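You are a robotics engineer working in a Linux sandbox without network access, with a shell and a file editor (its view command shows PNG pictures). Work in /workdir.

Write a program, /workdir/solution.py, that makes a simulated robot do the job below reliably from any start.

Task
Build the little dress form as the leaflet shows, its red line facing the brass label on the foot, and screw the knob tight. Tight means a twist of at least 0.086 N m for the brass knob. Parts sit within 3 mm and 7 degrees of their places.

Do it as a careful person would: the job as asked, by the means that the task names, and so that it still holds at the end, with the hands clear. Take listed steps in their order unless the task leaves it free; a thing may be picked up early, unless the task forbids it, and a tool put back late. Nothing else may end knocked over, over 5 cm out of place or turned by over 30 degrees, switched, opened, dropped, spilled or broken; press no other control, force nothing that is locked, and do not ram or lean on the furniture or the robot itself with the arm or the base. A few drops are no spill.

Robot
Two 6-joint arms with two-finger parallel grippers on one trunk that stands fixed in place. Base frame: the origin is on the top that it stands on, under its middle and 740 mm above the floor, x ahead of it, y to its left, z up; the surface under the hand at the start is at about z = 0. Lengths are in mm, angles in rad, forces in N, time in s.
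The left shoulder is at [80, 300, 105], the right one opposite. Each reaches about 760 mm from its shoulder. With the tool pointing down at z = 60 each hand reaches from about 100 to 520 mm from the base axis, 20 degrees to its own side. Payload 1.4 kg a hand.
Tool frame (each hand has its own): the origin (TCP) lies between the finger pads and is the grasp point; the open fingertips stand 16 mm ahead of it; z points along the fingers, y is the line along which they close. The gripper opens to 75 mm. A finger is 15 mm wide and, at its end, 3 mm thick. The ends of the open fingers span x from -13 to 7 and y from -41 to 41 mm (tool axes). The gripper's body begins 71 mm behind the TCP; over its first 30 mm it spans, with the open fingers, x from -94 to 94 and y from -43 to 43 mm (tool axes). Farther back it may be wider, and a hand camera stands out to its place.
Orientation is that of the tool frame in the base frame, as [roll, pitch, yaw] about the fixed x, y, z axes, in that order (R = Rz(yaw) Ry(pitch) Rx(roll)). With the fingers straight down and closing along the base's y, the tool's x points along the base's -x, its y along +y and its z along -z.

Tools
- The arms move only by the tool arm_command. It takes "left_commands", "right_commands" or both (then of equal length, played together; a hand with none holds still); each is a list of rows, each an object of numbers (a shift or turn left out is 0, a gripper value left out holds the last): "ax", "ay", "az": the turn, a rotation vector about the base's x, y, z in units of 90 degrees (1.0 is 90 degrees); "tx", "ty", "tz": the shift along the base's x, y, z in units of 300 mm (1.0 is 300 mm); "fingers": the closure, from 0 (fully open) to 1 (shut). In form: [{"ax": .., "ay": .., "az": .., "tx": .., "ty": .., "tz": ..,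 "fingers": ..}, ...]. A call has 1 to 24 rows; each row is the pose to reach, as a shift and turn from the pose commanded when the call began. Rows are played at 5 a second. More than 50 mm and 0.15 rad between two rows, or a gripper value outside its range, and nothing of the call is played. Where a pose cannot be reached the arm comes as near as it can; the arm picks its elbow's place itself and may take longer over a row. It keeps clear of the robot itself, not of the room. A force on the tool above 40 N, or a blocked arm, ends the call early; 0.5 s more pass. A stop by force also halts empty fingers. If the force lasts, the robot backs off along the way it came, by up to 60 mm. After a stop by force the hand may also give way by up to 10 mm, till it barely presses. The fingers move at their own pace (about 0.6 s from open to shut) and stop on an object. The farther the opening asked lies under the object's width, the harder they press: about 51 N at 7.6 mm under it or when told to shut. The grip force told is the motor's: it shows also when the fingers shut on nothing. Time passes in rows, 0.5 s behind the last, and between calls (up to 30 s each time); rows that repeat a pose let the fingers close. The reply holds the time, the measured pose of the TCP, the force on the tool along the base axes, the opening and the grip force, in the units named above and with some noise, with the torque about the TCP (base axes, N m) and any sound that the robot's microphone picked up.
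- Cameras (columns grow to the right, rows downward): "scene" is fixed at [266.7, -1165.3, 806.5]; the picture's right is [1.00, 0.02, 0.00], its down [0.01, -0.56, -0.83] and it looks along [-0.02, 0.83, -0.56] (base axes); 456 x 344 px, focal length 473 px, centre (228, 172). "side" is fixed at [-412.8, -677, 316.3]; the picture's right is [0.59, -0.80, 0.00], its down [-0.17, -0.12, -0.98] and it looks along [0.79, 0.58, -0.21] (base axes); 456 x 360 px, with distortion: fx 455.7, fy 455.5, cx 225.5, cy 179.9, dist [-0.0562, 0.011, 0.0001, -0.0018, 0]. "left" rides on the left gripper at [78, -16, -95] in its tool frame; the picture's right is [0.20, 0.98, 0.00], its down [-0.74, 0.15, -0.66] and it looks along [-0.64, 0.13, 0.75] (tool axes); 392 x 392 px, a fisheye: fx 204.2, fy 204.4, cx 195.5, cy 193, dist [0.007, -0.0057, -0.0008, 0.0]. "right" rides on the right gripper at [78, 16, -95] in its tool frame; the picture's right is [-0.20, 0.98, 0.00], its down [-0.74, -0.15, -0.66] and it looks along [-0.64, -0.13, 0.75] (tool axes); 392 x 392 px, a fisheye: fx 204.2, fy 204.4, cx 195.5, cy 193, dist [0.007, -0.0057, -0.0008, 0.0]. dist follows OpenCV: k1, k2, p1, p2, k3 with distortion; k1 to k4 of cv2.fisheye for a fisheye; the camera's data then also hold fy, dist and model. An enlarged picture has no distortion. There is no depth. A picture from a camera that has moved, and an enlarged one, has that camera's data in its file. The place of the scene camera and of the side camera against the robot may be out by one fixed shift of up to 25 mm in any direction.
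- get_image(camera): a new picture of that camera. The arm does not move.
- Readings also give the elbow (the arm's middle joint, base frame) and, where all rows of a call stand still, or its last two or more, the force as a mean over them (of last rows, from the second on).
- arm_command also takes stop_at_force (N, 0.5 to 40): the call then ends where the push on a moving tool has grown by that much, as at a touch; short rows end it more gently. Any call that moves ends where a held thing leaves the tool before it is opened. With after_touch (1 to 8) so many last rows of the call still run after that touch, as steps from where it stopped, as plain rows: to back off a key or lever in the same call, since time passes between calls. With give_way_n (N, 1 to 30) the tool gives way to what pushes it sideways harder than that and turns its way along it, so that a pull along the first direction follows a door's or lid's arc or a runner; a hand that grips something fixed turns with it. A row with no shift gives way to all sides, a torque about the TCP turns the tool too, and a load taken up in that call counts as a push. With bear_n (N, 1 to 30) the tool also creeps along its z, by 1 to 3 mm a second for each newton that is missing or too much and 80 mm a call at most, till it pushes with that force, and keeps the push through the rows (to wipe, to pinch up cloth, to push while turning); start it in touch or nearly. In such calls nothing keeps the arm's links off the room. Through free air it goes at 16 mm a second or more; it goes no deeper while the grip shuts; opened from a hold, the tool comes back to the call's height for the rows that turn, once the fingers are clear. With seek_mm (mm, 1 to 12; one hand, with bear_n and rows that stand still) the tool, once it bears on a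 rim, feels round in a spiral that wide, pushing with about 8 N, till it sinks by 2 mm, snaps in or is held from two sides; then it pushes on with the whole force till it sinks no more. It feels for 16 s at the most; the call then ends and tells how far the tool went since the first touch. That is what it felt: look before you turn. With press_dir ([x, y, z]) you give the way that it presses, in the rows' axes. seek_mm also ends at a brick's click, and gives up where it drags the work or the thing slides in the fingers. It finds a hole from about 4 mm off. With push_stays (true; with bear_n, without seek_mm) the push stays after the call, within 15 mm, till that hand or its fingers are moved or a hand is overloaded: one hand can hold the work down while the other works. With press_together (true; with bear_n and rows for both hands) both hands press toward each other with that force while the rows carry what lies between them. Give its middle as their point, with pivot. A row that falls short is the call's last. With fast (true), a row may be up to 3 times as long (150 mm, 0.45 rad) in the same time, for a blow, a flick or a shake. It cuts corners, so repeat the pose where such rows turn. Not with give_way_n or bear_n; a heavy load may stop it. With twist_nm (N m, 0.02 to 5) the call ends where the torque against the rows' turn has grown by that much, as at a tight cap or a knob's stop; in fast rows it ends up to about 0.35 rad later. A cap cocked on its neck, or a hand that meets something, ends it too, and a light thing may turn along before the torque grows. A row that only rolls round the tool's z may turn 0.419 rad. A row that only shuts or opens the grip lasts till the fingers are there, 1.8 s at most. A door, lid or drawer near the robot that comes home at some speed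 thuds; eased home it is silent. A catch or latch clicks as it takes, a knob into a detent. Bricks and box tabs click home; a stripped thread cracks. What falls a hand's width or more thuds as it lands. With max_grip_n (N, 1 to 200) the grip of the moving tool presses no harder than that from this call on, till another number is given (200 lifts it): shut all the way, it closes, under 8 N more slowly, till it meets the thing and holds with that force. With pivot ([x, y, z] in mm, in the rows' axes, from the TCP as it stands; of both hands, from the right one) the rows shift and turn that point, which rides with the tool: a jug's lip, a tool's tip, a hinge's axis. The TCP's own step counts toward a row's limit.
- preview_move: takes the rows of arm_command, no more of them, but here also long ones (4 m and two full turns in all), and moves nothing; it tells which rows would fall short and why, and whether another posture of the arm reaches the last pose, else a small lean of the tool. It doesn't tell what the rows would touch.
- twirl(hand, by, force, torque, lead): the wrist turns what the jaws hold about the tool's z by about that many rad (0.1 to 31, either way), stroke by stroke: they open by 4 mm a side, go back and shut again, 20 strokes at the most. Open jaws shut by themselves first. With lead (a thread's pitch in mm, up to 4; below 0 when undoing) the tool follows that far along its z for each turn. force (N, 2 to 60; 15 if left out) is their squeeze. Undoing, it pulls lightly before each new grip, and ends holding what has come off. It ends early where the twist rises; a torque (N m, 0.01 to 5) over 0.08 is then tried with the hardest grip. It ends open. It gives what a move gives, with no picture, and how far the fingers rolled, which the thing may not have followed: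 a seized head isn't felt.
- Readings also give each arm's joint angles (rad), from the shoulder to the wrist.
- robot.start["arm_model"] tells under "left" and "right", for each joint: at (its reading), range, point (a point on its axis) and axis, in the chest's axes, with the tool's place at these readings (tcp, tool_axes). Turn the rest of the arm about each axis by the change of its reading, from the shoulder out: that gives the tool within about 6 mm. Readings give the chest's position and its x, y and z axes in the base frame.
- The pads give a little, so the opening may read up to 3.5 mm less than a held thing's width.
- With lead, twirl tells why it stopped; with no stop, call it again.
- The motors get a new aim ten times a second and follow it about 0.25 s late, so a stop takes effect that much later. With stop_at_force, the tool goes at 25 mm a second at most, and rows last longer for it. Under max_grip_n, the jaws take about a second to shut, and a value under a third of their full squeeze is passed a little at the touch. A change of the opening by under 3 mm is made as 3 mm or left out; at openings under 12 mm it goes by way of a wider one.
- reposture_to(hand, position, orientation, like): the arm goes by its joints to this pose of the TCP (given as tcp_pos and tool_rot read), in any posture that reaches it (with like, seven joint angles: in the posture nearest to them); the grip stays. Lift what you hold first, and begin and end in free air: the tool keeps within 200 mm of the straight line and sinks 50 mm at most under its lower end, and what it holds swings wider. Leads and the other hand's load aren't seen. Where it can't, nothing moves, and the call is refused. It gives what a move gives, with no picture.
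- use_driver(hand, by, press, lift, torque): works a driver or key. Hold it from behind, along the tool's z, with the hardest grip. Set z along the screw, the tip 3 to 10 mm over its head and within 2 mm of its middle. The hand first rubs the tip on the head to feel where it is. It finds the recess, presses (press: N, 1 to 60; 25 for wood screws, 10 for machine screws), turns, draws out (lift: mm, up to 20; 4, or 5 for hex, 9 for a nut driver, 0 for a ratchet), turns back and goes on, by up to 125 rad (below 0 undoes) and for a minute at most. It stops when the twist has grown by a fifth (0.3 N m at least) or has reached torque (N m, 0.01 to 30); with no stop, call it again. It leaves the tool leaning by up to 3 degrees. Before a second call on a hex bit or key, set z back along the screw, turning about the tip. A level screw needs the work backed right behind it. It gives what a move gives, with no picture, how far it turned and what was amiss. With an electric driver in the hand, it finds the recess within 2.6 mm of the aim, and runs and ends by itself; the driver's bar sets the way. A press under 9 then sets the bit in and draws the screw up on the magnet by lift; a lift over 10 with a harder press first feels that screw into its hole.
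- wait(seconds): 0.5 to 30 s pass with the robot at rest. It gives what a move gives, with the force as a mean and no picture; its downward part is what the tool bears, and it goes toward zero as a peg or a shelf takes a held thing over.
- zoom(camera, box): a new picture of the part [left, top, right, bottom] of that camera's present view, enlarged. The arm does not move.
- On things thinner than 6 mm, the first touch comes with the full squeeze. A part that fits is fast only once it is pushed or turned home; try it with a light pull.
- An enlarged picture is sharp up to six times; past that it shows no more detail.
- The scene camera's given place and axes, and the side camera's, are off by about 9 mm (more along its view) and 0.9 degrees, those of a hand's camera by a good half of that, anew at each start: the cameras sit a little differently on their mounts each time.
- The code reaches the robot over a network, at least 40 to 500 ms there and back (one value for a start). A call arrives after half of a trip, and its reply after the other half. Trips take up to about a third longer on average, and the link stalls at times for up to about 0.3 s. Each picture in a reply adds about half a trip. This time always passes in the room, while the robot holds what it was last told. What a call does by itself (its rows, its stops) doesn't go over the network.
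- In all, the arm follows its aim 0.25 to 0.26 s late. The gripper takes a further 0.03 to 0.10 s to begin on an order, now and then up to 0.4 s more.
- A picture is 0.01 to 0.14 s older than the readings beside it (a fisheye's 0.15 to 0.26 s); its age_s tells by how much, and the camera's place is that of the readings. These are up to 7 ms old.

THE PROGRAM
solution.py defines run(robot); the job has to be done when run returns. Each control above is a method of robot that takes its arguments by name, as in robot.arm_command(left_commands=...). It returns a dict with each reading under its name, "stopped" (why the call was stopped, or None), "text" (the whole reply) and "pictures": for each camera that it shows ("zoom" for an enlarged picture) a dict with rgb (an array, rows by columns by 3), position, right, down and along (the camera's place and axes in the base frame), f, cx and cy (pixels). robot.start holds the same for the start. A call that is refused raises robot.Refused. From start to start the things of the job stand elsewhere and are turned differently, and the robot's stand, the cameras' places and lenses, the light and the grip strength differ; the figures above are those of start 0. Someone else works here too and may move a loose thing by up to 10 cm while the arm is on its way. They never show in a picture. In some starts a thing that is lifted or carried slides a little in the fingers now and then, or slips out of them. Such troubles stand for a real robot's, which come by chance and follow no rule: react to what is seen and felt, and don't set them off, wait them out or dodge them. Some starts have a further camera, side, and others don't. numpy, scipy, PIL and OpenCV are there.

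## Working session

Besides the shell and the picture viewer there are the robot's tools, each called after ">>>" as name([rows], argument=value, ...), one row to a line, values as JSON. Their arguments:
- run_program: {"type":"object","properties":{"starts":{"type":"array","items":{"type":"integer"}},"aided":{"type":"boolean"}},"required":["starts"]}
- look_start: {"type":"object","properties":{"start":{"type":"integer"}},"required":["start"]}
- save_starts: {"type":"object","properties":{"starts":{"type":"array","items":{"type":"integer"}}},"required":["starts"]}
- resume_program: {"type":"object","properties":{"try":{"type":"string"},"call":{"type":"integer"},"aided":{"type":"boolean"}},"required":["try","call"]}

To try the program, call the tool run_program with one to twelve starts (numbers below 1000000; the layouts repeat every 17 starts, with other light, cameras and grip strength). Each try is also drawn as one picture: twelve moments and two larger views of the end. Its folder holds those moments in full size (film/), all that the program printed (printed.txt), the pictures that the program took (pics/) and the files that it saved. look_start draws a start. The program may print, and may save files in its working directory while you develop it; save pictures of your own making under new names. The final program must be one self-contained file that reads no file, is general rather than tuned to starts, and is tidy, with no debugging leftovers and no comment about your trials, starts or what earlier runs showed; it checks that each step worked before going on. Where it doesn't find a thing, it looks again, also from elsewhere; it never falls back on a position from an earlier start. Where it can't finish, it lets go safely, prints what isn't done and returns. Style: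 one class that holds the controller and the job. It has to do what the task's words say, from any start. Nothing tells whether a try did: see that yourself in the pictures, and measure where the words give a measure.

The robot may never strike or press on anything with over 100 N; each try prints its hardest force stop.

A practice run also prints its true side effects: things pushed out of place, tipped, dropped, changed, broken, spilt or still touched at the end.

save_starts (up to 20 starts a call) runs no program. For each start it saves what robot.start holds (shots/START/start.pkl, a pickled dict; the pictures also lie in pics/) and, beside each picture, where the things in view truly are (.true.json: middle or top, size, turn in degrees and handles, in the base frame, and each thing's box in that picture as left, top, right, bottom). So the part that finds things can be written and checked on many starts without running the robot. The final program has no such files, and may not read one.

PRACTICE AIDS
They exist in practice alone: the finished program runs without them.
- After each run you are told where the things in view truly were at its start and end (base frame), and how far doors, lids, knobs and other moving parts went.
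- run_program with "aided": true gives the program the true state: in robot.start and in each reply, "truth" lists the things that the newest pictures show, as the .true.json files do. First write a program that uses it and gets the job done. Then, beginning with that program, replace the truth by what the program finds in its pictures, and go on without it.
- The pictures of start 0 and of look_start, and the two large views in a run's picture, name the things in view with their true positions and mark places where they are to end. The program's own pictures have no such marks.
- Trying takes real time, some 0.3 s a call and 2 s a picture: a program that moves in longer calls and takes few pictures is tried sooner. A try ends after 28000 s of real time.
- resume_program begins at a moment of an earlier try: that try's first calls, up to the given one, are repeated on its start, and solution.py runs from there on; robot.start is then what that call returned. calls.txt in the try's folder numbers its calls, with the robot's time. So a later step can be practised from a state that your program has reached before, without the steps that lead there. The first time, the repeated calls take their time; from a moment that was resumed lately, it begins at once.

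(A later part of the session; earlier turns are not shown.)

```bash
cd /workdir && cat src/a_head.py src/b_math.py src/c_shape.py
```

```text
"""Builds the little dress form on its iron foot and screws the brass knob tight.

The hand cameras match shape models of the parts to their pictures.  One Kalman filter holds the
poses of all parts together with the errors of both arms, so every look also calibrates the arm.
Lengths are in mm, angles in rad, and poses are 4 x 4 matrices.  A part's own frame has its origin
in the middle of its underside, z up, x along its length, and its front toward -y.
"""
from types import SimpleNamespace as Record

import cv2
import numpy as np
from scipy.ndimage import median_filter
from scipy.spatial import ConvexHull
from scipy.spatial.transform import Rotation

DEG = np.pi / 180
DOWN = np.array([0, 0, -1])

# ---------------------------------------------------------------- the robot

SIDES = {'left': 1, 'right': -1}
JOINT_ZERO = np.array([0, 0, 90, 90, 90, 0]) * DEG
JOINT_LOW = np.array([-2.583, -1.536, 0.035, -1.536, 0.035, -2.059])
JOINT_HIGH = np.array([3.019, 2.059, 3.054, 1.536, 3.107, 2.059])
JOINT_POINTS = np.array([[60, 300, 64], [80, 300, 105], [80, 300, 369], [325, 300, 429], [325, 300, 355],
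                         [325, 300, 319.7]])
JOINT_AXES = np.array([[0, 0, -1], [0, 1, 0], [0, 1, 0], [0, 1, 0], [1, 0, 0], [0, 0, 1]])
TOOL_POINT = np.array([281, 300, 188.7])
JOINT_LAG = np.array([7.5, 18, 11, 10, 9.5, 9.5]) * 1e-3  # how far friction keeps a joint behind its aim
JOINT_PLAY = np.array([3, 0.5, 0, 0, 1, 1]) * 1e-3  # how far a link stays behind its motor
CAMERA_MOUNT = {'left': (78, -16, -94.8, -0.5997, -0.4879, 1.3036),
                'right': (78, 16, -94.8, -0.5154, -0.6325, 1.6898)}
# Balls (x, y, z, radius) that fill the left arm's links in their zero posture, the hand and a finger.
LINK_BALLS = [[(60, 300, 35, 46), (70, 300, 100, 46)], [(80, 300, z, 36) for z in (155, 205, 255, 310, 369)],
              [(105, 300, 405, 38)] + [(x, 300, 429, 35) for x in (150, 195, 240, 285)],
              [(325, 300, 429, 40), (350, 300, 390, 40), (365, 300, 355, 38)], [(325, 300, 345, 36)]]
HAND_BALLS = ([(85, -18, -106, 21), (5, -4, -114, 12), (30, -9, -112, 12), (55, -13, -110, 12), (-44, 0, -108, 34),
               (-44, 0, -140, 34), (-80, 0, -98, 24)] + [(x, y, -74, 18) for x in (-80, -45, -10) for y in (-30, 0, 30)])
FINGER_BALLS = [(2, 2, 13.5, 3.5), (-4, 2, 13.5, 3.5), (0, 4, 3, 5.5), (-12, 4, 2, 5.5), (-1, 7, -12, 8),
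                (-22, 7, -10, 8), (-3, 10, -30, 11), (-22, 10, -28, 11), (-42, 10, -30, 11), (-7, 14, -52, 15),
                (-35, 14, -52, 15), (-62, 14, -52, 15), (-85, 14, -56, 15)]
BODY_BALLS = np.array([(70, y, 100, 56) for y in (-300, 300)] + [(64, y, 21, 48) for y in (-375, -300, -225, 225, 300, 375)]
                      + [(26 - 0.39 * z, 0, z, 38) for z in range(0, 600, 40)] + [(-20, 0, 20, 60)])
PARKED = np.array([-0.75, -0.45, 1.35, 0.95, 1.57, 0])
FISHEYE_RIM = 222
OPEN_GAP = 75.0

# What is estimated of each arm: where it lies in the filter's state, its expected value and its spread.
OFFSETS, STAND, SAG, MOUNT, WOBBLE = slice(0, 6), slice(6, 12), slice(12, 15), slice(15, 21), slice(21, 27)
ARM_MEAN = np.r_[0, 0.008, [0] * 8, -0.019, 0, 1.7e-5, 2.3e-5, 4.5e-5, [0] * 12]
ARM_SPREAD = np.r_[0.008, 0.008, 0.01, 0.055, 0.04, 0.04, 25, 12, 12, 0.003, 0.005, 0.001, [1.5e-5] * 3,
                   3, 3.5, 6, [0.006] * 3, [0.55] * 3, [0.002] * 3]

# ---------------------------------------------------------------- the parts

# Colours as (brightness, red - blue, green - others) in log units against the table's colour:
# the mean, then the lower triangle of the root of the covariance.
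PAINTS = {
    'table': (0.15, 0.01, 0.00, 0.204, 0.002, 0.052, 0.000, 0.000, 0.025),
    'cream': (-0.02, 0.45, 0.05, 0.310, 0.010, 0.071, 0.003, 0.005, 0.027),
    'wood': (-0.14, 0.70, 0.05, 0.333, -0.004, 0.085, 0.007, 0.015, 0.034),
    'brown': (-0.64, 0.55, -0.04, 0.350, 0.034, 0.163, 0.005, 0.005, 0.028),
    'yellow': (0.01, 1.12, 0.31, 0.269, -0.142, 0.254, -0.068, 0.105, 0.036),
    'green': (-0.32, 0.10, 0.38, 0.269, 0.043, 0.079, -0.085, -0.067, 0.072),
    'blue': (-0.34, -0.46, -0.11, 0.255, 0.114, 0.164, 0.001, 0.004, 0.027),
    'purple': (-0.27, -0.02, -0.38, 0.265, 0.046, 0.076, 0.065, 0.061, 0.072),
    'red': (-0.75, 1.07, -0.38, 0.313, -0.051, 0.202, 0.036, -0.097, 0.066),
    'black': (-0.69, 0.22, -0.01, 0.441, 0.025, 0.074, 0.005, 0.004, 0.028),
    'brass': (-0.55, 1.09, 0.26, 0.301, -0.060, 0.304, -0.029, 0.083, 0.051),
    'steel': (-0.32, 0.17, 0.00, 0.532, 0.000, 0.111, 0.001, 0.001, 0.027),
    'label': (-0.06, 1.18, 0.28, 0.202, -0.032, 0.119, -0.009, 0.037, 0.031),
    'hole': (-1.43, 0.84, -0.09, 0.548, -0.085, 0.187, 0.026, 0.007, 0.174),
    'felt': (-0.43, 0.59, -0.25, 0.418, -0.029, 0.194, 0.039, -0.104, 0.043),
    'iron': (-0.66, 0.14, -0.01, 0.273, 0.033, 0.101, 0.000, 0.000, 0.026),
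}
PAINT = {name: number for number, name in enumerate(PAINTS)}
PAINT_MEAN = np.array([p[:3] for p in PAINTS.values()], np.float32)
PAINT_WHITEN = np.linalg.inv([[[p[3], 0, 0], [p[4], p[5], 0], p[6:]] for p in PAINTS.values()]).astype(np.float32)
OPPONENT = np.array([[1 / 3, 1 / 3, 1 / 3], [1, 0, -1], [-0.5, 1, -0.5]], np.float32)

# Outlines at several heights: (z, half length, half depth, y of the middle), or (z, radius).
SECTIONS = {
    'seat': ('blue', [(0, 40.1, 27.1, 1), (10, 41.95, 28.65, 1.5), (20.1, 42.75, 29.2, 1.9), (26, 42.85, 29.3, 1.95)]),
    'hip': ('green', [(0, 42.7, 29.15, 2), (11, 41.5, 28.6, 1.75), (22.1, 38.85, 27.2, 1.25), (28, 37.3, 26.3, 1)]),
    'waist': ('black', [(0, 37.15, 26.1, 1), (10, 33.7, 24.25, 0.55), (20.1, 30.5, 22.2, 0.2), (26, 29.7, 21.7, 0)]),
    'midriff': ('yellow', [(0, 29.4, 21.45, 0), (10, 30.2, 22.25, -0.4), (20.1, 32.1, 24.05, -0.7), (26, 33, 25.1, -1)]),
    'bust': ('purple', [(0, 33.15, 25.05, -1), (12, 35.6, 28.25, -2.45), (24.1, 38, 29.1, -2.8), (30, 38.75, 27.85, -2)]),
}
SHOULDER = [(0, 38.6, 27.6, -2), (9, 41.4, 25.35, -0.25), (17, 43.2, 22.35, 0.9), (23, 39, 19.7, 0.8),
            (28, 28.7, 17.2, 0.5), (31, 17.1, 15.8, 0)]
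ORDER = ['foot', 'ring', 'sleeve', 'plate', 'seat', 'hip', 'waist', 'midriff', 'bust', 'shoulder', 'neck', 'disc',
         'knob']
HEIGHT = dict(zip(ORDER, [20, 18, 36, 13, 26, 28, 26, 26, 30, 31, 18, 10, 28]))

SHAPE_SPREAD = np.array([0.04, 0.04, 0.04, 0.002, 0.002, 0.002])  # what the models' own errors add to a fit
SIZE_SPREAD = 0.15  # by how much a part may look too large or too small, which misjudges its distance
FINGER = [(-62, 46, 13, -40), (-20, 23, 8, -17), (0, 13, 4, -7), (16, 6, 1.5, -1)]  # z, half width and thickness, x
ROUND = ('ring', 'sleeve', 'neck', 'disc', 'knob')
KEYED = ORDER[3:10]
PEG = {name: 'foot' if i < 3 else below if i < 9 else 'shoulder' for i, (below, name) in enumerate(zip(ORDER, ORDER[1:]))}
PEG_TIP = {'foot': 83, 'shoulder': 70.5, **{name: HEIGHT[name] + 9.05 for name in ORDER[3:9]}}
# How a part is gripped by its sides: the height and the y of the pads' middle, and the width there.
GRIP = {'ring': (12.5, 0, 54), 'sleeve': (25, 0, 32), 'plate': (11.5, 0, 54), 'seat': (15, 1.9, 58.6),
        'hip': (13, 1.9, 58), 'waist': (12.5, 0.9, 51.5), 'midriff': (16, -1, 50), 'bust': (16, -2.7, 58.2),
        'shoulder': (12, -1.5, 54), 'neck': (12, 0, 29), 'disc': (11, 0, 31), 'knob': (10.5, 0, 21.6)}
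# By how many degrees a part may have tipped over in a fall; the ring and the sleeve are alike at both ends.
TIPS = {'foot': [], 'ring': [90], 'sleeve': [90], 'shoulder': [110], 'neck': [95, 180], 'disc': [90, 180], 'knob': [90],
        **{name: [90, 157, 180] for name in ORDER[3:9]}}
# What marks a part from above: its paint, at which height, the radius within it and the radius beyond it.
MARKS = {'foot': ('iron', 18, 48, 70), 'ring': ('felt', 14, 22, 35), 'sleeve': ('brown', 22, 13, 30),
         'plate': ('brown', 12, 26, 47), 'seat': ('blue', 26, 27, 55), 'hip': ('green', 28, 25, 55),
         'waist': ('black', 26, 21, 50), 'midriff': ('yellow', 26, 24, 46), 'bust': ('purple', 30, 27, 54),
         'shoulder': ('cream', 18, 23, 52), 'neck': ('cream', 11, 12, 23), 'disc': ('brown', 7, 13, 22),
         'knob': ('brass', 11, 8, 21)}
CELL = 3
CELLS = np.stack(np.meshgrid(np.arange(-30, 780, CELL), np.arange(-750, 750, CELL), indexing='ij'), -1)
# The left hand's poses for looking over the table: x, y, and the yaw and tilt in degrees.
SURVEY = [(380, 340, 15, 30), (260, 290, 45, 30), (260, 390, 75, 30), (300, 340, 75, 40), (300, 140, 30, 20),
          (140, 40, -45, 30), (340, 40, -90, 40), (260, 290, -60, 30)]
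HOVER = 40  # how far above a part the hand stops to look at it
ARRIVAL = np.array([26, 21, 16, 12])  # how far above its peg's tip a carried part stops, if the arm reaches that high
ENTERED = 4.2  # how far a part sinks below its peg's tip only if it is on it; the arm yields by less
FELT_GAP = 48.4  # the felt ring would be squashed by a firm grip
KNOB_GAP = 40  # how far the jaws open between two strokes round the knob
TWIST = 0.1  # N m beyond the joints' friction that end a stroke: over tight, and too little to turn the foot
OFF_PLACE, OFF_LINE = 3, 7 * DEG  # how far a part may end shifted and turned
IN_JAWS = np.array([1.2, 1.2, 1.2, 0.03, 0.03, 0.03])  # how far a part may shift as the jaws close on it
ON_STACK = np.array([2, 2, 0.3, 0.012, 0.012, 0.05])  # how far a push may shift a part within the stack's play

# ---------------------------------------------------------------- poses and kinematics

def unit(v):
    return v / (np.linalg.norm(v, axis=-1, keepdims=True) + 1e-12)


def skew(v):
    return np.cross(np.eye(3), v[..., None, :])


def pose(step):
    """The pose for (..., 6) values: a shift and a rotation vector."""
    step = np.asarray(step, float)
    angle = np.linalg.norm(step[..., 3:], axis=-1)[..., None, None]
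    k = skew(unit(step[..., 3:]))
    result = np.zeros(step.shape[:-1] + (4, 4))
    result[..., :3, :3] = np.eye(3) + np.sin(angle) * k + (1 - np.cos(angle)) * k @ k
    result[..., :3, 3] = step[..., :3]
    result[..., 3, 3] = 1
    return result


def step_of(frame):
    """The reverse of pose()."""
    turn = Rotation.from_matrix(frame[..., :3, :3].reshape(-1, 3, 3)).as_rotvec()
    return np.concatenate([frame[..., :3, 3], turn.reshape(frame.shape[:-2] + (3,))], -1)


def at(x=0.0, y=0.0, z=0.0, roll=0.0, pitch=0.0, yaw=0.0):
    """A pose from a shift and a rotation vector, whose parts may be arrays."""
    return pose(np.stack(np.broadcast_arrays(x, y, z, roll, pitch, yaw), -1))


inverse = np.linalg.inv


def carry(frame, points):
    return points @ np.swapaxes(frame[..., :3, :3], -1, -2) + frame[..., None, :3, 3]


def adjoint(frame):
    rot = frame[:3, :3]
    return np.block([[rot, skew(frame[:3, 3]) @ rot], [np.zeros((3, 3)), rot]])


def yaw_of(frame):
    return np.arctan2(frame[..., 1, 0], frame[..., 0, 0])


def tilt_of(frame):
    return np.arccos(np.clip(frame[..., 2, 2], -1, 1))


def wrapped(angle):
    return (angle + np.pi) % (2 * np.pi) - np.pi


def pointing(yaw, tilt):
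    """The tool with its jaws level, pointing down and tilted toward the direction yaw."""
    return at(yaw=yaw) @ at(pitch=np.pi - tilt)


def withdrawn(tool, way, axially):
    """A tool's pose moved straight up, or else back along its fingers."""
    return tool @ at(z=-way) if axially else at(z=way) @ tool


def link_frames(hand, angles):
    """How each of the six links is moved from its zero posture, and lastly the tool's pose."""
    side = SIDES[hand]
    points, axes = JOINT_POINTS * [1, side, 1], JOINT_AXES * [side, 1, side]
    turns = (angles - JOINT_ZERO)[..., None] * axes
    frames = pose(np.concatenate([points + 0 * turns, turns], -1)) @ at(*-points.T)
    for i in range(1, 6):
        frames[..., i, :, :] = frames[..., i - 1, :, :] @ frames[..., i, :, :]
    return np.concatenate([frames, frames[..., 5:, :, :] @ at(*TOOL_POINT * [1, side, 1], pitch=np.pi)], -3)


def tool_at(hand, angles):
    return link_frames(hand, angles)[..., 6, :, :]


def angles_for(hand, tool):
    """Joint angles for tool poses; nan where the arm is too short."""
    side = SIDES[hand]
    rot = tool[..., :3, :3] * [-1, 1, -1]
    wrist = tool[..., :3, 3] + rot @ [44, 0, 166.3] - [60, 300 * side, 105]
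    bearing = np.arctan2(wrist[..., 1], wrist[..., 0])
    rot = at(yaw=-bearing)[..., :3, :3] @ rot
    pitch = np.arctan2(rot[..., 0, 2], rot[..., 2, 2])
    out = np.hypot(wrist[..., 0], wrist[..., 1]) - 20 + 74 * np.sin(pitch)
    up = wrist[..., 2] + 74 * np.cos(pitch)
    upper, fore = 264, np.hypot(245, 60)
    cosine = (out ** 2 + up ** 2 - upper ** 2 - fore ** 2) / (2 * upper * fore)
    bend = np.arccos(np.where(abs(cosine) < 1, cosine, np.nan))
    shoulder = np.arctan2(out, up) - np.arctan2(fore * np.sin(bend), upper + fore * np.cos(bend))
    elbow = bend + np.arctan2(60, 245)
    return np.stack([-side * bearing, shoulder, elbow, wrapped(pitch + np.pi - shoulder - elbow),
                     np.pi / 2 - side * np.arcsin(np.clip(rot[..., 1, 2], -1, 1)),
                     side * np.arctan2(rot[..., 1, 0], rot[..., 1, 1])], -1)


def room_in_joints(angles):
    """How far the joints are from their ends, and the elbow from being stretched."""
    room = np.minimum(angles - JOINT_LOW, JOINT_HIGH - angles).min(-1)
    return np.nan_to_num(np.minimum(room, 0.3 * (angles[..., 2] - 0.3)), nan=-9)


def bent_by(errors, angles):
    """What offsets and gravity add to the joint angles."""
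    pitch = np.cumsum(angles[..., 1:4], -1)
    reach = np.stack([264 * np.sin(pitch[..., 0]), 252 * np.sin(pitch[..., 1] - 0.24), 130 * np.sin(pitch[..., 2])], -1)
    sag = errors[..., SAG] * np.cumsum(reach[..., ::-1], -1)[..., ::-1]
    return errors[..., OFFSETS] + sag @ np.eye(6)[1:4]


def stand_of(hand, errors):
    foot = at(*JOINT_POINTS[0] * [1, SIDES[hand], 1])
    return foot @ pose(errors[..., STAND]) @ inverse(foot)


def true_tool(hand, angles, errors):
    return stand_of(hand, errors) @ tool_at(hand, angles + bent_by(errors, angles)) @ pose(errors[..., WOBBLE])


def true_mount(hand, errors):
    return pose(CAMERA_MOUNT[hand]) @ pose(errors[..., MOUNT])


def hand_balls(hand, gap):
    """The balls that fill a hand, in its tool's frame."""
    finger = np.array(FINGER_BALLS) + [0, gap / 2, 0, 0]
    return np.vstack([np.array(HAND_BALLS) * [1, SIDES[hand], 1, 1], finger, finger * [1, -1, 1, 1]])


def arm_balls(hand, angles, gap, load=()):
    """The balls that fill an arm and its load: their middles and radii, from the base outward."""
    groups = [np.array(balls) * [1, SIDES[hand], 1, 1] for balls in LINK_BALLS]
    groups.append(np.vstack([hand_balls(hand, gap), *load]))
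    frames = link_frames(hand, angles)
    return (np.concatenate([carry(frames[..., i, :, :], balls[:, :3]) for i, balls in zip((0, 1, 2, 3, 4, 6), groups)], -2),
            np.concatenate(groups)[:, 3])


def ball_gaps(first, first_radii, second, second_radii):
    """The least distance between two sets of balls."""
    square = ((first ** 2).sum(-1)[..., None] + (second ** 2).sum(-1)[..., None, :]
              - 2 * first @ np.swapaxes(second, -1, -2))
    return (np.sqrt(square.clip(0)) - first_radii[:, None] - second_radii).min((-2, -1))



def runs_of(flags):
    """The first index of each run of true flags, and the one after its last."""
    return np.flatnonzero(np.diff(np.r_[0, flags, 0])).reshape(-1, 2)


def on_table(frame, shift, turn):
    """The spread, in its own axes, of a part that may be shifted and turned on the table."""
    up = np.abs(frame[2, :3])
    return np.r_[0.05 + shift * np.sqrt(1 - up.clip(max=1) ** 2), 0.001 + turn * up]

# ---------------------------------------------------------------- shape models

def oval(power=2.0, count=40):
    """Unit outline of a superellipse; its last and first points lie either side of the front."""
    t = (np.arange(count) + 0.5) * 2 * np.pi / count - np.pi / 2
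    c = np.c_[np.cos(t), np.sin(t)]
    return c / ((np.abs(c) ** power).sum(1) ** (1 / power))[:, None]


def oblong(bevel_x=1e-3, bevel_y=1e-3):
    """Unit outline of a rectangle with cut corners."""
    x, y = 1 - bevel_x, 1 - bevel_y
    return np.array([[x, -1], [1, -y], [1, y], [x, 1], [-x, 1], [-1, y], [-1, -y], [-x, -1]])


def loft(rings, paints, outline, creases=(), stripe=None):
    """A nearly convex solid through the rings, with one paint for each band from bottom to top."""
    rings = np.array([list(r) + [r[1], 0, 0][len(r) - 2:] for r in rings], float)
    ends = rings[[0, -1]] * [1, 1e-3, 1e-3, 1, 1]
    z, a, b, y, x = np.vstack([ends[0], rings, ends[1]]).T[:, :, None]
    grid = np.stack([x + a * outline[:, 0], y + b * outline[:, 1], z + 0 * outline[:, 0]], -1)
    rows, count = grid.shape[:2]
    paints = [paints] * (rows - 1) if isinstance(paints, str) else paints
    paint = np.repeat([[PAINT[p]] for p in paints], count, axis=1)
    if stripe:
        grid[1:stripe + 1, [0, -1], 0] = 2, -2
        paint[1:stripe, -1] = PAINT['red']
    after = np.roll(grid, -1, 1)
    normals = np.cross(after[:-1] - grid[1:], after[1:] - grid[:-1]).reshape(-1, 3)
    index = np.arange(rows * count).reshape(rows, count)
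    around = np.stack([index[1:-1], np.roll(index, -1, 1)[1:-1], index[:-2], index[1:-1]], -1).reshape(-1, 4)
    upward = np.stack([index[:-1], index[1:], np.roll(index, 1, 1)[:-1], index[:-1]], -1).reshape(-1, 4)
    edges = np.vstack([around, upward])
    points, paint = grid.reshape(-1, 3), paint.ravel()
    marked = paint[edges[:, 2]] != paint[edges[:, 3]]
    marked[:len(around)] |= np.isin(around[:, 0] // count - 1, creases)
    planes = ConvexHull(points).equations
    middle = (points.min(0) + points.max(0)) / 2
    return Record(points=points, normals=unit(normals), areas=np.linalg.norm(normals, axis=1) / 2, paints=paint,
                  centres=((grid[:-1] + grid[1:] + after[:-1] + after[1:]) / 4).reshape(-1, 3),
                  ends=edges[:, :2], faces=edges[:, 2:], marked=marked, middle=middle,
                  half=points.max(0) - middle,
                  planes=planes[np.unique(np.round(planes * [12, 12, 12, 1]), axis=0, return_index=True)[1]],
                  radius=np.linalg.norm(points - middle, axis=1).max())


def part_shapes():
    """The solids that make up each part."""
    def tenon(z):
        return loft([(z, 10.95, 5.95), (z + 8.5, 10.95, 5.95), (z + 9.05, 10.35, 5.35)], 'wood', oblong(0.06, 0.1))

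    def bored(hole, rings, paint, crease=True):
        return loft([(0, hole)] + rings + [(rings[-1][0], hole)], ['hole'] + [paint] * (len(rings) + 1) + ['hole'],
                    oval(2, 32), [len(rings)] if crease else [])

    shapes = {name: [loft(rings, [paint, 'cream', 'cream', paint, paint], oval(2.39), stripe=4), tenon(rings[-1][0])]
              for name, (paint, rings) in SECTIONS.items()}
    shapes['foot'] = [loft([(0.3, 59.7), (15.5, 59.7), (16.4, 58.7), (19.5, 54.3)], 'iron', oval(2, 64)),
                      loft([(19.5, 4.82), (82.4, 4.82), (83, 4.2)], 'steel', oblong(0.1, 0.1)),
                      loft([(20.5, 22.4, 5.83, -41.65), (20.6, 22.4, 5.83, -41.65)], 'label', oblong())]
    shapes['ring'] = [bored(7.3, [(0, 24), (3.8, 26.85), (12.4, 27), (18, 23.1)], 'felt')]
    shapes['sleeve'] = [loft([(0, 15.95), (4.9, 15.95), (8, 13.55)], 'brown', oval(2, 32)),
                        loft([(8, 13.55), (14, 15.9), (19, 16), (24, 15.4), (28, 13.55)], 'brown', oval(2, 32)),
                        loft([(28, 13.55), (30.9, 15.95), (36, 16), (36, 7.35)], ['brown'] * 4 + ['hole'],
                             oval(2, 32), [2])]
    shapes['plate'] = [loft([(0, 39.95, 26.95), (13, 39.95, 26.95)], 'brown', oval(2.39), [1]), tenon(13)]
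    shapes['shoulder'] = [loft(SHOULDER, 'cream', oval(2.38), stripe=6),
                          loft([(31, 2.76), (69.9, 2.76), (70.5, 2.16)], 'steel', oval(2, 12))]
    shapes['stud'] = shapes['shoulder'][1:]
    shapes['neck'] = [bored(3.3, [(0, 14.85), (6, 13.8), (12, 13.2), (18, 13.1)], 'cream')]
    shapes['disc'] = [bored(3.25, [(0, 15.15), (8.5, 15.5), (9.9, 14.4)], 'brown', False)]
    shapes['knob'] = [loft([(0, 3.15), (0, 10.8), (15.5, 10.8), (16.8, 9.5)], ['hole'] + ['brass'] * 4, oval(2, 24)),
                      loft([(16.8, 2.9), (20.3, 7.1), (23, 7.2), (28, 2)], 'brass', oval(2, 16))]
    return shapes


def resting_poses(name, solids, tip):
    """A part's poses over the origin of the table when it is tipped by so many degrees, turned every way."""
    frame = at(roll=tip * DEG) @ at(z=-0.45 * HEIGHT[name])
    lowest = carry(frame, np.vstack([np.zeros(3)] + [solid.points for solid in solids]))[:, 2].min()
    yaws = np.arange(0, 1 if name in ROUND and tip % 180 == 0 else 360, 30) * DEG
    return at(z=-lowest, yaw=yaws) @ frame


def on_edge(name, frame):
    """Whether a section lies on its side, so that its rim may overhang the fingers' way from above."""
    return name in KEYED and abs(frame[2, 2]) < 0.7


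def opening(width):
    """How far the jaws open to take something of that width."""
    return np.minimum(OPEN_GAP, width + 22)


def corner_distance(first, second):
    """The distance from a square corner, given those from its two faces; negative inside."""
    return np.hypot(first.clip(0), second.clip(0)) + np.maximum(first, second).clip(max=0)


def distance_to(solid, points):
    """Roughly how far points (in its own frame) are from a solid."""
    offset, radius = np.abs(points - solid.middle), solid.half[:2].min()
    aside = np.linalg.norm((offset[..., :2] - solid.half[:2] + radius).clip(0), axis=-1) - radius
    return corner_distance(aside, offset[..., 2] - solid.half[2])


def filling(solid):
    """Balls that fill a solid."""
    lines = [np.linspace(-h, h, int(h / 9) + 1 + (h > 2)) for h in (solid.half - 8).clip(0)]
    points = solid.middle + np.stack(np.meshgrid(*lines), -1).reshape(-1, 3)
    return np.c_[points, np.full(len(points), 9)]


def hides(solid, eye, points, grow=-0.35):
    """Which of the points lie behind the solid, seen from the eye (all in its own frame)."""
    ray = points - eye
    t = np.clip(ray @ (solid.middle - eye) / (ray * ray).sum(1), 0, 1)
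    near = np.linalg.norm(eye + t[:, None] * ray - solid.middle, axis=1) < solid.radius + max(grow, 0)
    hidden = np.zeros(len(points), bool)
    if near.any():
        slope = ray[near] @ solid.planes[:, :3].T
        cut = (grow - solid.planes[:, 3] - solid.planes[:, :3] @ eye) / np.where(slope == 0, 1e-9, slope)
        hidden[near] = np.where(slope < 0, cut, 0).max(1) < np.where(slope >= 0, cut, 1).min(1).clip(max=1)
    return hidden


def edge_samples(solid, eye, spacing):
    """Points on the outline and the marked lines as seen from the eye, about `spacing` rad apart."""
    facing = (solid.normals * unit(eye - solid.centres)).sum(1)[solid.faces]
    rim = (facing[:, 0] > 0) != (facing[:, 1] > 0)
    chosen = np.flatnonzero(rim | (solid.marked & (facing.min(1) > 0.12)))
    a, b = solid.points[solid.ends[chosen, 0]], solid.points[solid.ends[chosen, 1]]
    run = np.r_[0, np.cumsum(np.linalg.norm(unit(a - eye) - unit(b - eye), axis=1))]
    stops = np.arange(spacing / 2, run[-1], spacing)
    k = np.searchsorted(run, stops) - 1
    share = ((stops - run[k]) / (run[k + 1] - run[k]))[:, None]
    edge = chosen[k]
    faces = np.where((facing[edge, 0] > 0)[:, None], solid.faces[edge], solid.faces[edge, ::-1])
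    along = unit(b - a)[k]
    across = solid.centres[faces[:, 1]] - solid.centres[faces[:, 0]]
    across -= along * (across * along).sum(1, keepdims=True)
    return dict(point=a[k] + share * (b - a)[k], along=along,
                outward=unit(np.where(rim[edge, None], solid.normals[faces].sum(1), across)),
                inner=solid.paints[faces[:, 0]], outer=np.where(rim[edge], -1, solid.paints[faces[:, 1]]))


# ---------------------------------------------------------------- pictures

def log_colour(rgb):
    return np.log(cv2.GaussianBlur(rgb.astype(np.float32), (0, 0), 0.6) + 8) @ OPPONENT.T


def as_picture(data, table):
    """A hand camera's picture with its lens, its colours against the table's, and how blown out they are."""
    blown = ((data['rgb'].max(-1) - 232.0) / 18).clip(0, 1)
    return Record(rgb=data['rgb'], colour=np.dstack([log_colour(data['rgb']) - table, blown]).astype(np.float32),
                  focal=np.array([data['f'], data.get('fy', data['f'])]),
                  centre=np.array([data['cx'], data['cy']]) - 0.5, size=np.array(data['rgb'].shape[1::-1]),
                  lens=[*data['dist'][::-1], 1] if data.get('model') == 'fisheye' else None)


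def project(picture, points):
    """Pixels of points given in the camera's frame."""
    if picture.lens is None:
        return points[..., :2] / np.maximum(points[..., 2:], 1) * picture.focal + picture.centre
    r = np.linalg.norm(points[..., :2], axis=-1, keepdims=True) + 1e-9
    t = np.arctan2(r, points[..., 2:])
    return points[..., :2] * t * np.polyval(picture.lens, t * t) / r * picture.focal + picture.centre


def rays(picture, pixels):
    xy = (pixels - picture.centre) / picture.focal
    if picture.lens is None:
        return unit(np.c_[xy, np.ones(len(xy))])
    r = t = np.linalg.norm(xy, axis=1) + 1e-9
    for _ in range(4):
        t = r / np.polyval(picture.lens, t * t)
    return np.c_[xy * (np.sin(t) / r)[:, None], np.cos(t)]


def shows(picture, pixels, border=3):
    inside = ((pixels > border) & (pixels < picture.size - 1 - border)).all(-1)
    if picture.lens is not None:
        inside &= np.linalg.norm(pixels - picture.centre, axis=-1) < FISHEYE_RIM - border
    return inside


def sample(image, pixels):
    flat = pixels.reshape(len(pixels), -1, 2).astype(np.float32)
    found = cv2.remap(image, flat, None, cv2.INTER_LINEAR, borderMode=cv2.BORDER_REPLICATE)
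    return found.reshape(pixels.shape[:-1] + image.shape[2:])


def from_above(picture, camera, layers, height):
    """The layers of a picture, drawn on the table's cells as if all they show were at that height."""
    pixels = project(picture, carry(inverse(camera), np.dstack([CELLS, np.full(CELLS.shape[:2], height)])))
    return np.moveaxis(sample(layers, pixels) * shows(picture, pixels)[..., None], -1, 0).astype(np.float32)


def ring_mean(cells, inner, outer):
    steps = np.arange(-(outer // CELL), outer // CELL + 1) * CELL
    radius = np.hypot(*np.meshgrid(steps, steps))
    ring = (radius >= inner) & (radius <= outer)
    return cv2.filter2D(cells, -1, ring / ring.sum())


def misfit(colour, paint):
    """Squared distance of (n, m, 3) colours from one paint, or from n paints."""
    off = colour[..., :3] - PAINT_MEAN[paint][..., None, :]
    off[..., 0] = np.maximum(off[..., 0], 0.35 * off[..., 0] - 0.4)  # shadows may be deep
    off[..., 1:] *= 1 - colour[..., 3:] * (off[..., 1:2] < 0)  # glare bleaches a warm tint
    return ((off @ np.swapaxes(PAINT_WHITEN[paint], -1, -2)) ** 2).sum(-1)


def likeness(colour, paint, limit=9):
    return 1 / (1 + (misfit(colour, paint) / limit) ** 3)


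def find_edges(picture, edges, reach):
    """The likeliest edges along each normal: their offsets in pixels and their scores."""
    gap = 3 if picture.lens is None else 2
    steps = np.arange(-reach - gap - 1, reach + gap + 2)
    side = edges.normal[:, None, ::-1] * [1, -1]
    line = edges.pixel[:, None] + steps[:, None] * edges.normal[:, None]
    colour = sum(sample(picture.colour, line + s * side) for s in (-1.2, 0, 1.2)) / 3
    first = likeness(colour, edges.inner)
    second = np.where((edges.outer < 0)[:, None], 1 - 0.7 * first, likeness(colour, edges.outer))
    light = np.exp(colour[..., :1] * 0.5)
    tone = np.concatenate([light * 2, colour[..., 1:3] * light * [1.2, 1.6]], -1)
    slope = np.linalg.norm(tone[:, 2:] - tone[:, :-2], axis=-1)[:, gap - 1:1 - gap]
    left, mid, right = slope[:, :-2], slope[:, 1:-1], slope[:, 2:]
    score = (mid > left) * (mid >= right) * mid ** 2 / (mid ** 2 + 0.08 ** 2) * (mid > 0.03)
    score *= first[:, 1:-2 * gap - 1] * second[:, 2 * gap + 1:-1] * shows(picture, line[:, gap + 1:-gap - 1], gap + 1)
    offset = steps[gap + 1:-gap - 1] + 0.5 * (left - right) / np.minimum(left - 2 * mid + right, -1e-6)
    best = np.argsort(-score, axis=1)[:, :4]
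    return np.take_along_axis(offset, best, 1), np.take_along_axis(score, best, 1)
```

```bash
cd /workdir && cat src/d_core.py
```

```text
def hand_shapes():
    """The finger on the tool's +y side with its pad at y = 0, and the gripper's body."""
    return (loft([(z, a, b, b, x) for z, a, b, x in FINGER], 'black', oblong()),
            loft([(-200, 50, 40, 0, -44), (-62, 50, 46, 0, -44)], 'black', oblong()))


class Unfinished(Exception):
    """The job cannot go on; the message tells why."""


def require(condition, trouble):
    if not condition:
        raise Unfinished(trouble)


class DressForm:
    """Holds the robot's controller and does the job with it."""

    def __init__(self, robot):
        self.robot = robot
        self.reading = robot.start
        self.shapes = part_shapes()
        self.finger, self.palm = hand_shapes()
        self.random = np.random.default_rng(0)
        self.poses = {}  # in the base frame, or in the tool's frame while held
        self.holder = {}
        self.rested = {}  # where each part lay before it was last picked up
        self.hints = {}  # where to seek a lost part first
        self.upset = set()  # the parts that may have fallen over
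        self.unread = set()  # the sections whose front is not certain yet
        self.built = ['foot']
        self.cards = [(440, -900, 900)]  # (x of the front edge, lowest y, highest y) of what stands at the far side
        self.wall = 600  # y of the wall on the left
        self.slots = {name: slice(54 + 6 * i, 60 + 6 * i) for i, name in enumerate(ORDER)}
        self.cov = np.zeros((54 + 6 * len(ORDER),) * 2)
        self.arms = {}
        for i, hand in enumerate(SIDES):
            angles = self.read_angles(hand) - JOINT_PLAY
            self.arms[hand] = Record(errors=ARM_MEAN.copy(), slot=slice(27 * i, 27 * i + 27), angles=angles,
                                     goal=angles, aim=angles, heading=np.ones(6), table=None,
                                     lag=np.outer([-1, 1], JOINT_LAG + JOINT_PLAY))
            self.cov[self.arms[hand].slot, self.arms[hand].slot] = np.diag(ARM_SPREAD ** 2)
            # The readings are zeroed in the home posture: there the fingertips are where they are read.
            tool, jacobian = self.tool(hand)
            miss = (tool_at(hand, angles) - tool)[:3, 3] @ tool[:3, :3]
            self.update(jacobian[:3], np.eye(3), miss)

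    # ------------------------------------------------------------ the belief

    def tool(self, hand, camera=False):
        """Where a tool (or its camera) truly is, and how that depends on the filter's state."""
        arm = self.arms[hand]
        nudges = ARM_SPREAD * 1e-3
        errors = arm.errors + np.vstack([0 * nudges, np.diag(nudges)])
        frames = true_tool(hand, arm.angles, errors)
        if camera:
            frames = frames @ true_mount(hand, errors)
        jacobian = np.zeros((6, len(self.cov)))
        jacobian[:, arm.slot] = step_of(inverse(frames[0]) @ frames[1:]).T / nudges
        return frames[0], jacobian

    def part(self, name):
        """Where a part is in the base frame, and how that depends on the filter's state."""
        own = np.eye(len(self.cov))[self.slots[name]]
        if name not in self.holder:
            return self.poses[name], own
        tool, jacobian = self.tool(self.holder[name])
        return tool @ self.poses[name], own + adjoint(inverse(self.poses[name])) @ jacobian

    def update(self, jacobian, information, pull):
        """A Kalman step for a measurement in information form."""
        cross = self.cov @ jacobian.T
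        gain = cross @ inverse(np.eye(len(pull)) + information @ jacobian @ cross)
        change = gain @ pull
        self.cov -= gain @ information @ cross.T
        self.cov = (self.cov + self.cov.T) / 2
        for arm in self.arms.values():
            arm.errors += change[arm.slot]
        for name in self.poses:
            self.poses[name] = self.poses[name] @ pose(change[self.slots[name]])

    def believe(self, name, frame, spread, jacobian=None):
        """Sets a part's pose anew; with a jacobian it shares the errors of what it was derived from."""
        slot = self.slots[name]
        jacobian = np.zeros((6, len(self.cov))) if jacobian is None else jacobian
        rows = jacobian @ self.cov
        self.cov[slot], self.cov[:, slot] = rows, rows.T
        self.cov[slot, slot] = rows @ jacobian.T + np.diag(np.square(spread))
        self.poses[name] = frame

    def doubt(self, name, spread):
        self.cov[self.slots[name], self.slots[name]] += np.diag(np.square(spread))

    def angles_to(self, hand, tool):
        """The readings at which the tool truly has these poses."""
        errors = self.arms[hand].errors
        angles = angles_for(hand, inverse(stand_of(hand, errors)) @ tool @ inverse(pose(errors[WOBBLE])))
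        return angles - bent_by(errors, angles - bent_by(errors, angles))

    # ------------------------------------------------------------ moving

    def read_angles(self, hand):
        tool = at(*self.reading[hand + '_tcp_pos'])
        tool[:3, :3] = Rotation.from_euler('xyz', self.reading[hand + '_tool_rot']).as_matrix()
        joints = np.array(self.reading[hand + '_joint angles'])[[0, 1, 3, 4, 5, 6]]
        return joints + np.nan_to_num(angles_for(hand, tool) - joints).clip(-0.005, 0.005) / 2

    def gap(self, hand):
        return self.reading[hand + '_finger_gap']

    def take_reading(self, reply):
        self.reading = reply
        for hand, arm in self.arms.items():
            angles = self.read_angles(hand) - JOINT_PLAY * arm.heading
            moved = np.abs(angles - arm.angles).max()
            arm.angles = angles
            if moved > 0:
                keep = 0.8 * np.exp(-moved / 0.3)
                index = np.arange(len(self.cov))[arm.slot][WOBBLE]
                arm.errors[WOBBLE] *= keep
                self.cov[index] *= keep
                self.cov[:, index] *= keep
                self.cov[index, index] += (1 - keep ** 2) * ARM_SPREAD[WOBBLE] ** 2

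    def send(self, hand, aims, fingers=None, **options):
        """Plays joint aims as rows, one each; returns whether they all were reached."""
        arm = self.arms[hand]
        for first in range(0, len(aims), 21):
            start, frames = tool_at(hand, arm.aim), tool_at(hand, np.array(aims[first:first + 21]))
            steps = np.c_[(frames - start)[:, :3, 3] / 300, step_of(frames @ inverse(start))[:, 3:] / (90 * DEG)]
            rows = [dict(zip(('tx', 'ty', 'tz', 'ax', 'ay', 'az'), step.tolist())) for step in steps]
            if fingers is not None:
                for row in rows:
                    row['fingers'] = float(fingers)
            self.take_reading(self.robot.arm_command(**{hand + '_commands': rows}, **options))
            arm.aim = aims[first + len(rows) - 1]
            if self.reading['stopped'] or 'out of reach' in self.reading['text']:
                self.regain(hand)
                return False
        return True

    def regain(self, hand):
        """Makes the arm's command known again, as it is lost when a call ends early."""
        arm = self.arms[hand]
        arm.aim = arm.goal = arm.angles.clip(JOINT_LOW + 0.01, JOINT_HIGH - 0.01)
        tool = tool_at(hand, arm.aim)
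        try:
            self.take_reading(self.robot.reposture_to(
                hand=hand, position=tool[:3, 3].tolist(), like=np.insert(arm.aim, 2, 0).tolist(),
                orientation=Rotation.from_matrix(tool[:3, :3]).as_euler('xyz').tolist()))
        except self.robot.Refused:
            pass

    def follow(self, hand, path, pace=40.0, rest=1, learn=0.6, **options):
        """Moves through joint angles at `pace` mm a row, aiming ahead of each joint by its friction."""
        arm = self.arms[hand]
        begin, aims = arm.goal, [arm.aim]
        for goal in self.between(hand, [arm.goal, *path], pace)[1:]:
            arm.heading = np.where((arm.goal - goal) * arm.heading > 0.0015, -arm.heading, arm.heading)
            arm.goal = np.where((goal - arm.goal) * arm.heading > 0, goal, arm.goal)
            aim = arm.goal + np.where(arm.heading > 0, arm.lag[1], arm.lag[0])
            aims.append(aim.clip(JOINT_LOW + 0.005, JOINT_HIGH - 0.005))
        aims = self.between(hand, aims, 47)[1:]
        if not self.send(hand, aims + aims[-1:] * rest, **options):
            return False
        if learn:
            miss = (arm.goal - arm.angles).clip(-0.012, 0.012)
            shared = min(0.6, np.abs(arm.goal - begin).max() / 0.4)
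            arm.lag += learn * miss * np.where(np.outer([-1, 1], arm.heading) > 0, 1, shared)
            middle, width = arm.lag.mean(0), np.ptp(arm.lag, axis=0).clip(JOINT_LAG, 4 * JOINT_LAG)
            arm.lag = middle.clip(-0.03, 0.03) + np.outer([-0.5, 0.5], width)
            arm.goal = arm.goal - miss
        return True

    @staticmethod
    def between(hand, path, pace):
        """The path with enough joint angles put in for steps of at most `pace` mm."""
        dense = [path[0]]
        for a, b in zip(path, path[1:]):
            frames = tool_at(hand, np.linspace(a, b, 9))
            steps = step_of(inverse(frames[:-1]) @ frames[1:])
            length = 8 * np.linalg.norm(steps.reshape(-1, 2, 3) * [[1], [330]], axis=2).max()
            dense += list(np.linspace(a, b, int(length / pace) + 2)[1:])
        return dense

    def line_to(self, hand, tool):
        """Joint angles along the straight way from where the tool is meant to be to that pose."""
        start = true_tool(hand, self.arms[hand].goal, self.arms[hand].errors)
        step = step_of(inverse(start) @ tool)
        count = int(max(np.linalg.norm(step[:3]) / 15, np.linalg.norm(step[3:]) / 0.08)) + 1
        return self.angles_to(hand, start @ pose(np.linspace(0 * step, step, count + 1)[1:]))

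    def press(self, hand, direction, rows, force):
        """Lets the tool creep straight on, about 3 mm a row, till it pushes with that force; returns how far it went."""
        arm, start = self.arms[hand], self.tool(hand)[0]
        ends = tool_at(hand, self.angles_to(hand, at(*np.outer(direction, [0, 10])) @ start))[:, :3, 3]
        way = unit(ends[1] - ends[0])
        whole = self.send(hand, [arm.aim] * rows, bear_n=force, press_dir=way.tolist())
        went = (self.tool(hand)[0] - start)[:3, 3] @ direction
        if whole:
            arm.aim, arm.goal = angles_for(hand, at(*went * way) @ tool_at(hand, arm.aim)), arm.angles
        return went

    def set_jaws(self, hand, gap, force=200):
        rows = 3 if force > 100 else 7 if force > 8 else 14
        return self.send(hand, [self.arms[hand].aim] * rows, np.clip(1 - gap / OPEN_GAP, 0, 1), max_grip_n=force)

    # ------------------------------------------------------------ looking

    def picture(self, hand, points=None):
        """A picture from a hand's camera: all of its view, or enlarged around points in the base frame."""
        arm = self.arms[hand]
        if points is None:
            data = self.robot.get_image(camera=hand)['pictures'][hand]
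        else:
            pixels = project(arm.lens, carry(inverse(self.tool(hand, True)[0]), points))
            low, high = pixels.min(0).clip(0, arm.lens.size), pixels.max(0).clip(0, arm.lens.size)
            half = np.clip((high - low).max() / 2 + 5, 33, 130)
            middle = ((low + high) / 2).clip(half, arm.lens.size - half)
            data = self.robot.zoom(camera=hand, box=[*(middle - half).tolist(), *(middle + half).tolist()])
            data = data['pictures']['zoom']
        return as_picture(data, arm.table)

    def blockers(self, hand, skip=None):
        """The solids that may hide things from a camera, each with its pose in the camera's frame."""
        back = inverse(self.tool(hand, True)[0])
        found = [(self.finger, back @ self.tool(h)[0] @ at(y=side * self.gap(h) / 2) @ np.diag([1, side, 1, 1]), 1.2)
                 for h in SIDES for side in (1, -1)] + [(self.palm, back @ self.tool(h)[0], 1.2) for h in SIDES]
        skipped = [id(solid) for solid in self.shapes.get(skip, ())]
        for name in self.poses:
            frame = back @ self.part(name)[0]
            found += [(solid, frame, 0.3) for solid in self.shapes[name] if id(solid) not in skipped]
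        return [(solid, inverse(frame), grow) for solid, frame, grow in found]

    @staticmethod
    def unblocked(points, blockers):
        free = points[:, 2] > 15
        for solid, back, grow in blockers:
            free &= ~hides(solid, back[:3, 3], carry(back, points), grow)
        return free

    def edges(self, name, frame, picture, blockers, count):
        """About `count` samples of a part's visible edges, for its pose in the camera's frame."""
        eye, solids = inverse(frame)[:3, 3], self.shapes[name]
        spacing = 9 * max(solid.radius for solid in solids) / np.linalg.norm(eye) / count
        for _ in range(2):
            found = []
            for solid in solids:
                samples = edge_samples(solid, eye, max(spacing, 1.5 / picture.focal[0]))
                free = np.ones(len(samples['point']), bool)
                for other in solids:
                    if other is not solid:
                        free &= ~hides(other, eye, samples['point'])
                found.append({key: value[free] for key, value in samples.items()})
            found = {key: np.concatenate([f[key] for f in found]) for key in found[0]}
            seen = carry(frame, found['point'])
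            free = shows(picture, project(picture, seen), 5)
            free[free] = self.unblocked(seen[free], blockers)
            if not 2 < free.sum() < count / 2:
                break
            spacing *= max(0.2, free.sum() / count)
        if free.sum() < 12:
            return None
        edges = Record(**{key: value[free] for key, value in found.items()}, share=free.mean())
        edges.pixel = project(picture, seen[free])
        slopes = np.stack([project(picture, seen[free] + 0.01 * axis) - edges.pixel for axis in frame[:3, :3].T], -1)
        normal = unit((slopes @ edges.along[..., None])[..., 0])[:, ::-1] * [1, -1]
        gradient = (normal[:, None] @ slopes)[:, 0] * 100
        sign = np.where((gradient * edges.outward).sum(1) < 0, -1, 1)[:, None]
        edges.normal = normal * sign
        edges.jacobian = np.c_[gradient, np.cross(edges.point, gradient)] * sign
        return edges

    def search(self, name, frame, cov, picture, blockers, tries=600):
        """The likeliest change of a part's pose by its colours alone, with its score from 0 to 1."""
        edges = self.edges(name, frame, picture, blockers, 70)
        if edges is None:
            return np.zeros(6), 0.0
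        size = np.ptp(edges.pixel, axis=0).max()
        values, vectors = np.linalg.eigh(cov)
        root = vectors * np.sqrt(values.clip(0))
        mean, scatter = np.zeros(6), 1.3 * np.eye(6)
        for width in (0.09, 0.05, 0.03):
            draws = mean + self.random.normal(size=(tries, 6)) @ scatter
            draws[0] = mean
            pixels = project(picture, carry(frame @ pose(draws @ root.T), edges.point)).swapaxes(0, 1)
            step = max(1.3, width * size) * edges.normal[:, None]
            inside, outside = sample(picture.colour, pixels - step), sample(picture.colour, pixels + step)
            beyond = np.where((edges.outer < 0)[:, None], 1 - likeness(outside, edges.inner),
                              likeness(outside, edges.outer))
            scores = (likeness(inside, edges.inner) * (0.3 + 0.7 * beyond)).mean(0)
            best = np.argsort(0.002 * (draws ** 2).sum(1) - scores)[:max(8, tries // 30)]
            mean = draws[best[0]]
            scatter = np.linalg.cholesky(np.cov(draws[best].T) * 0.7 + 1e-6 * np.eye(6)).T
        return root @ mean, scores[best[0]]

    def match(self, name, frame, cov, picture, blockers, change):
        """Fits a part's edges to a picture, starting from a change of its pose."""
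        scale = 1.0 if picture.lens is None else 0.6
        for reach, blur in ((9, 3.5), (5, 1.8), (4, 1.1)):
            edges = self.edges(name, frame @ pose(change), picture, blockers, 260)
            if edges is None:
                return None
            offsets, scores = find_edges(picture, edges, max(3, int(reach * scale)))
            blur, start, rows = max(0.8, blur * scale), change, np.arange(len(offsets))
            for _ in range(4):
                moved = edges.jacobian @ (change - start)
                weights = scores * np.exp(-0.5 * ((offsets - moved[:, None]) / blur) ** 2)
                best = weights.argmax(1)
                trust = weights[rows, best] / (weights.sum(1) + 0.08)
                weighted = edges.jacobian.T * trust / (2 * blur ** 2)
                information = weighted @ edges.jacobian
                pull = weighted @ (offsets[rows, best] + edges.jacobian @ start)
                change = cov @ np.linalg.solve(np.eye(6) + information @ cov, pull)
        sight = unit(edges.point.mean(0) - inverse(frame)[:3, 3])
        size = np.linalg.norm(edges.pixel.std(0) / picture.focal)
        return Record(change=change, information=information, pull=pull, edges=edges, trust=trust,
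                      quality=(trust > 0.4).mean(), share=edges.share, depth=np.r_[sight, 0, 0, 0] * SIZE_SPREAD / size)

    def in_view(self, name, hand):
        """A part's pose in a camera's frame, and how that depends on the filter's state."""
        (camera, of_camera), (part, of_part) = self.tool(hand, True), self.part(name)
        frame = inverse(camera) @ part
        return frame, of_part - adjoint(inverse(frame)) @ of_camera

    def leeway(self, name):
        """How far a part may have been shifted unnoticed."""
        if name in self.holder:
            return 4 * IN_JAWS
        return ON_STACK if name in self.built[1:] else on_table(self.poses[name], 4, 0.08)

    def measure(self, name, hand, picture, least=0.55, fine=False):
        """Measures a part in a picture: True if it is there, False if not, and None if it is hidden.

        A fine measurement only refines the pose, and of the mounted shoulder it takes the stud alone.
        """
        frame, jacobian = self.in_view(name, hand)
        shape = 'stud' if fine and name == 'shoulder' and name in self.built else name
        cov, blockers = jacobian @ self.cov @ jacobian.T, self.blockers(hand, shape)
        edges = self.edges(shape, frame, picture, blockers, 70)
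        if edges is None:
            return None
        unsure = np.sqrt(np.median(((edges.jacobian @ cov) * edges.jacobian).sum(1)))
        if shape == name and edges.share < (0.2 if unsure > 3 else 0.05):
            return None

        def best_fit(cov, searches):
            starts = [np.zeros(6)] + [self.search(shape, frame, cov, picture, blockers)[0] for _ in range(searches)]
            fits = [self.match(shape, frame, cov, picture, blockers, start) for start in starts]
            return max(filter(None, fits), key=lambda fit: fit.quality, default=Record(quality=0))

        fit = best_fit(cov, int(unsure > 1.2))
        if fit.quality < 0.85 and edges.share > 0.15 and not fine:
            shifted = best_fit(cov + np.diag(self.leeway(name) ** 2), 2)
            if shifted.quality > max(fit.quality + 0.13, least + 0.15):
                self.doubt(name, self.leeway(name))
                fit = shifted
        if fit.quality < least:
            return False if edges.share > 0.25 else None
        self.absorb(fit, jacobian)
        return True

    def absorb(self, fit, jacobian):
        soften = inverse(np.eye(6) + fit.information @ (np.diag(SHAPE_SPREAD ** 2) + np.outer(fit.depth, fit.depth)))
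        self.update(jacobian, soften @ fit.information, soften @ fit.pull)

    def look_at(self, hand, names, points=None):
        """Measures parts in one enlarged picture, which shows these points or else the whole parts."""
        if points is None:
            points = np.vstack([self.corners(name) for name in names])
        picture = self.picture(hand, points)
        return [self.measure(name, hand, picture) for name in names]

    def corners(self, name, margin=4):
        points = np.vstack([solid.points for solid in self.shapes[name]])
        box = np.meshgrid(*zip(points.min(0) - margin, points.max(0) + margin))
        return carry(self.part(name)[0], np.stack(box, -1).reshape(-1, 3))
```

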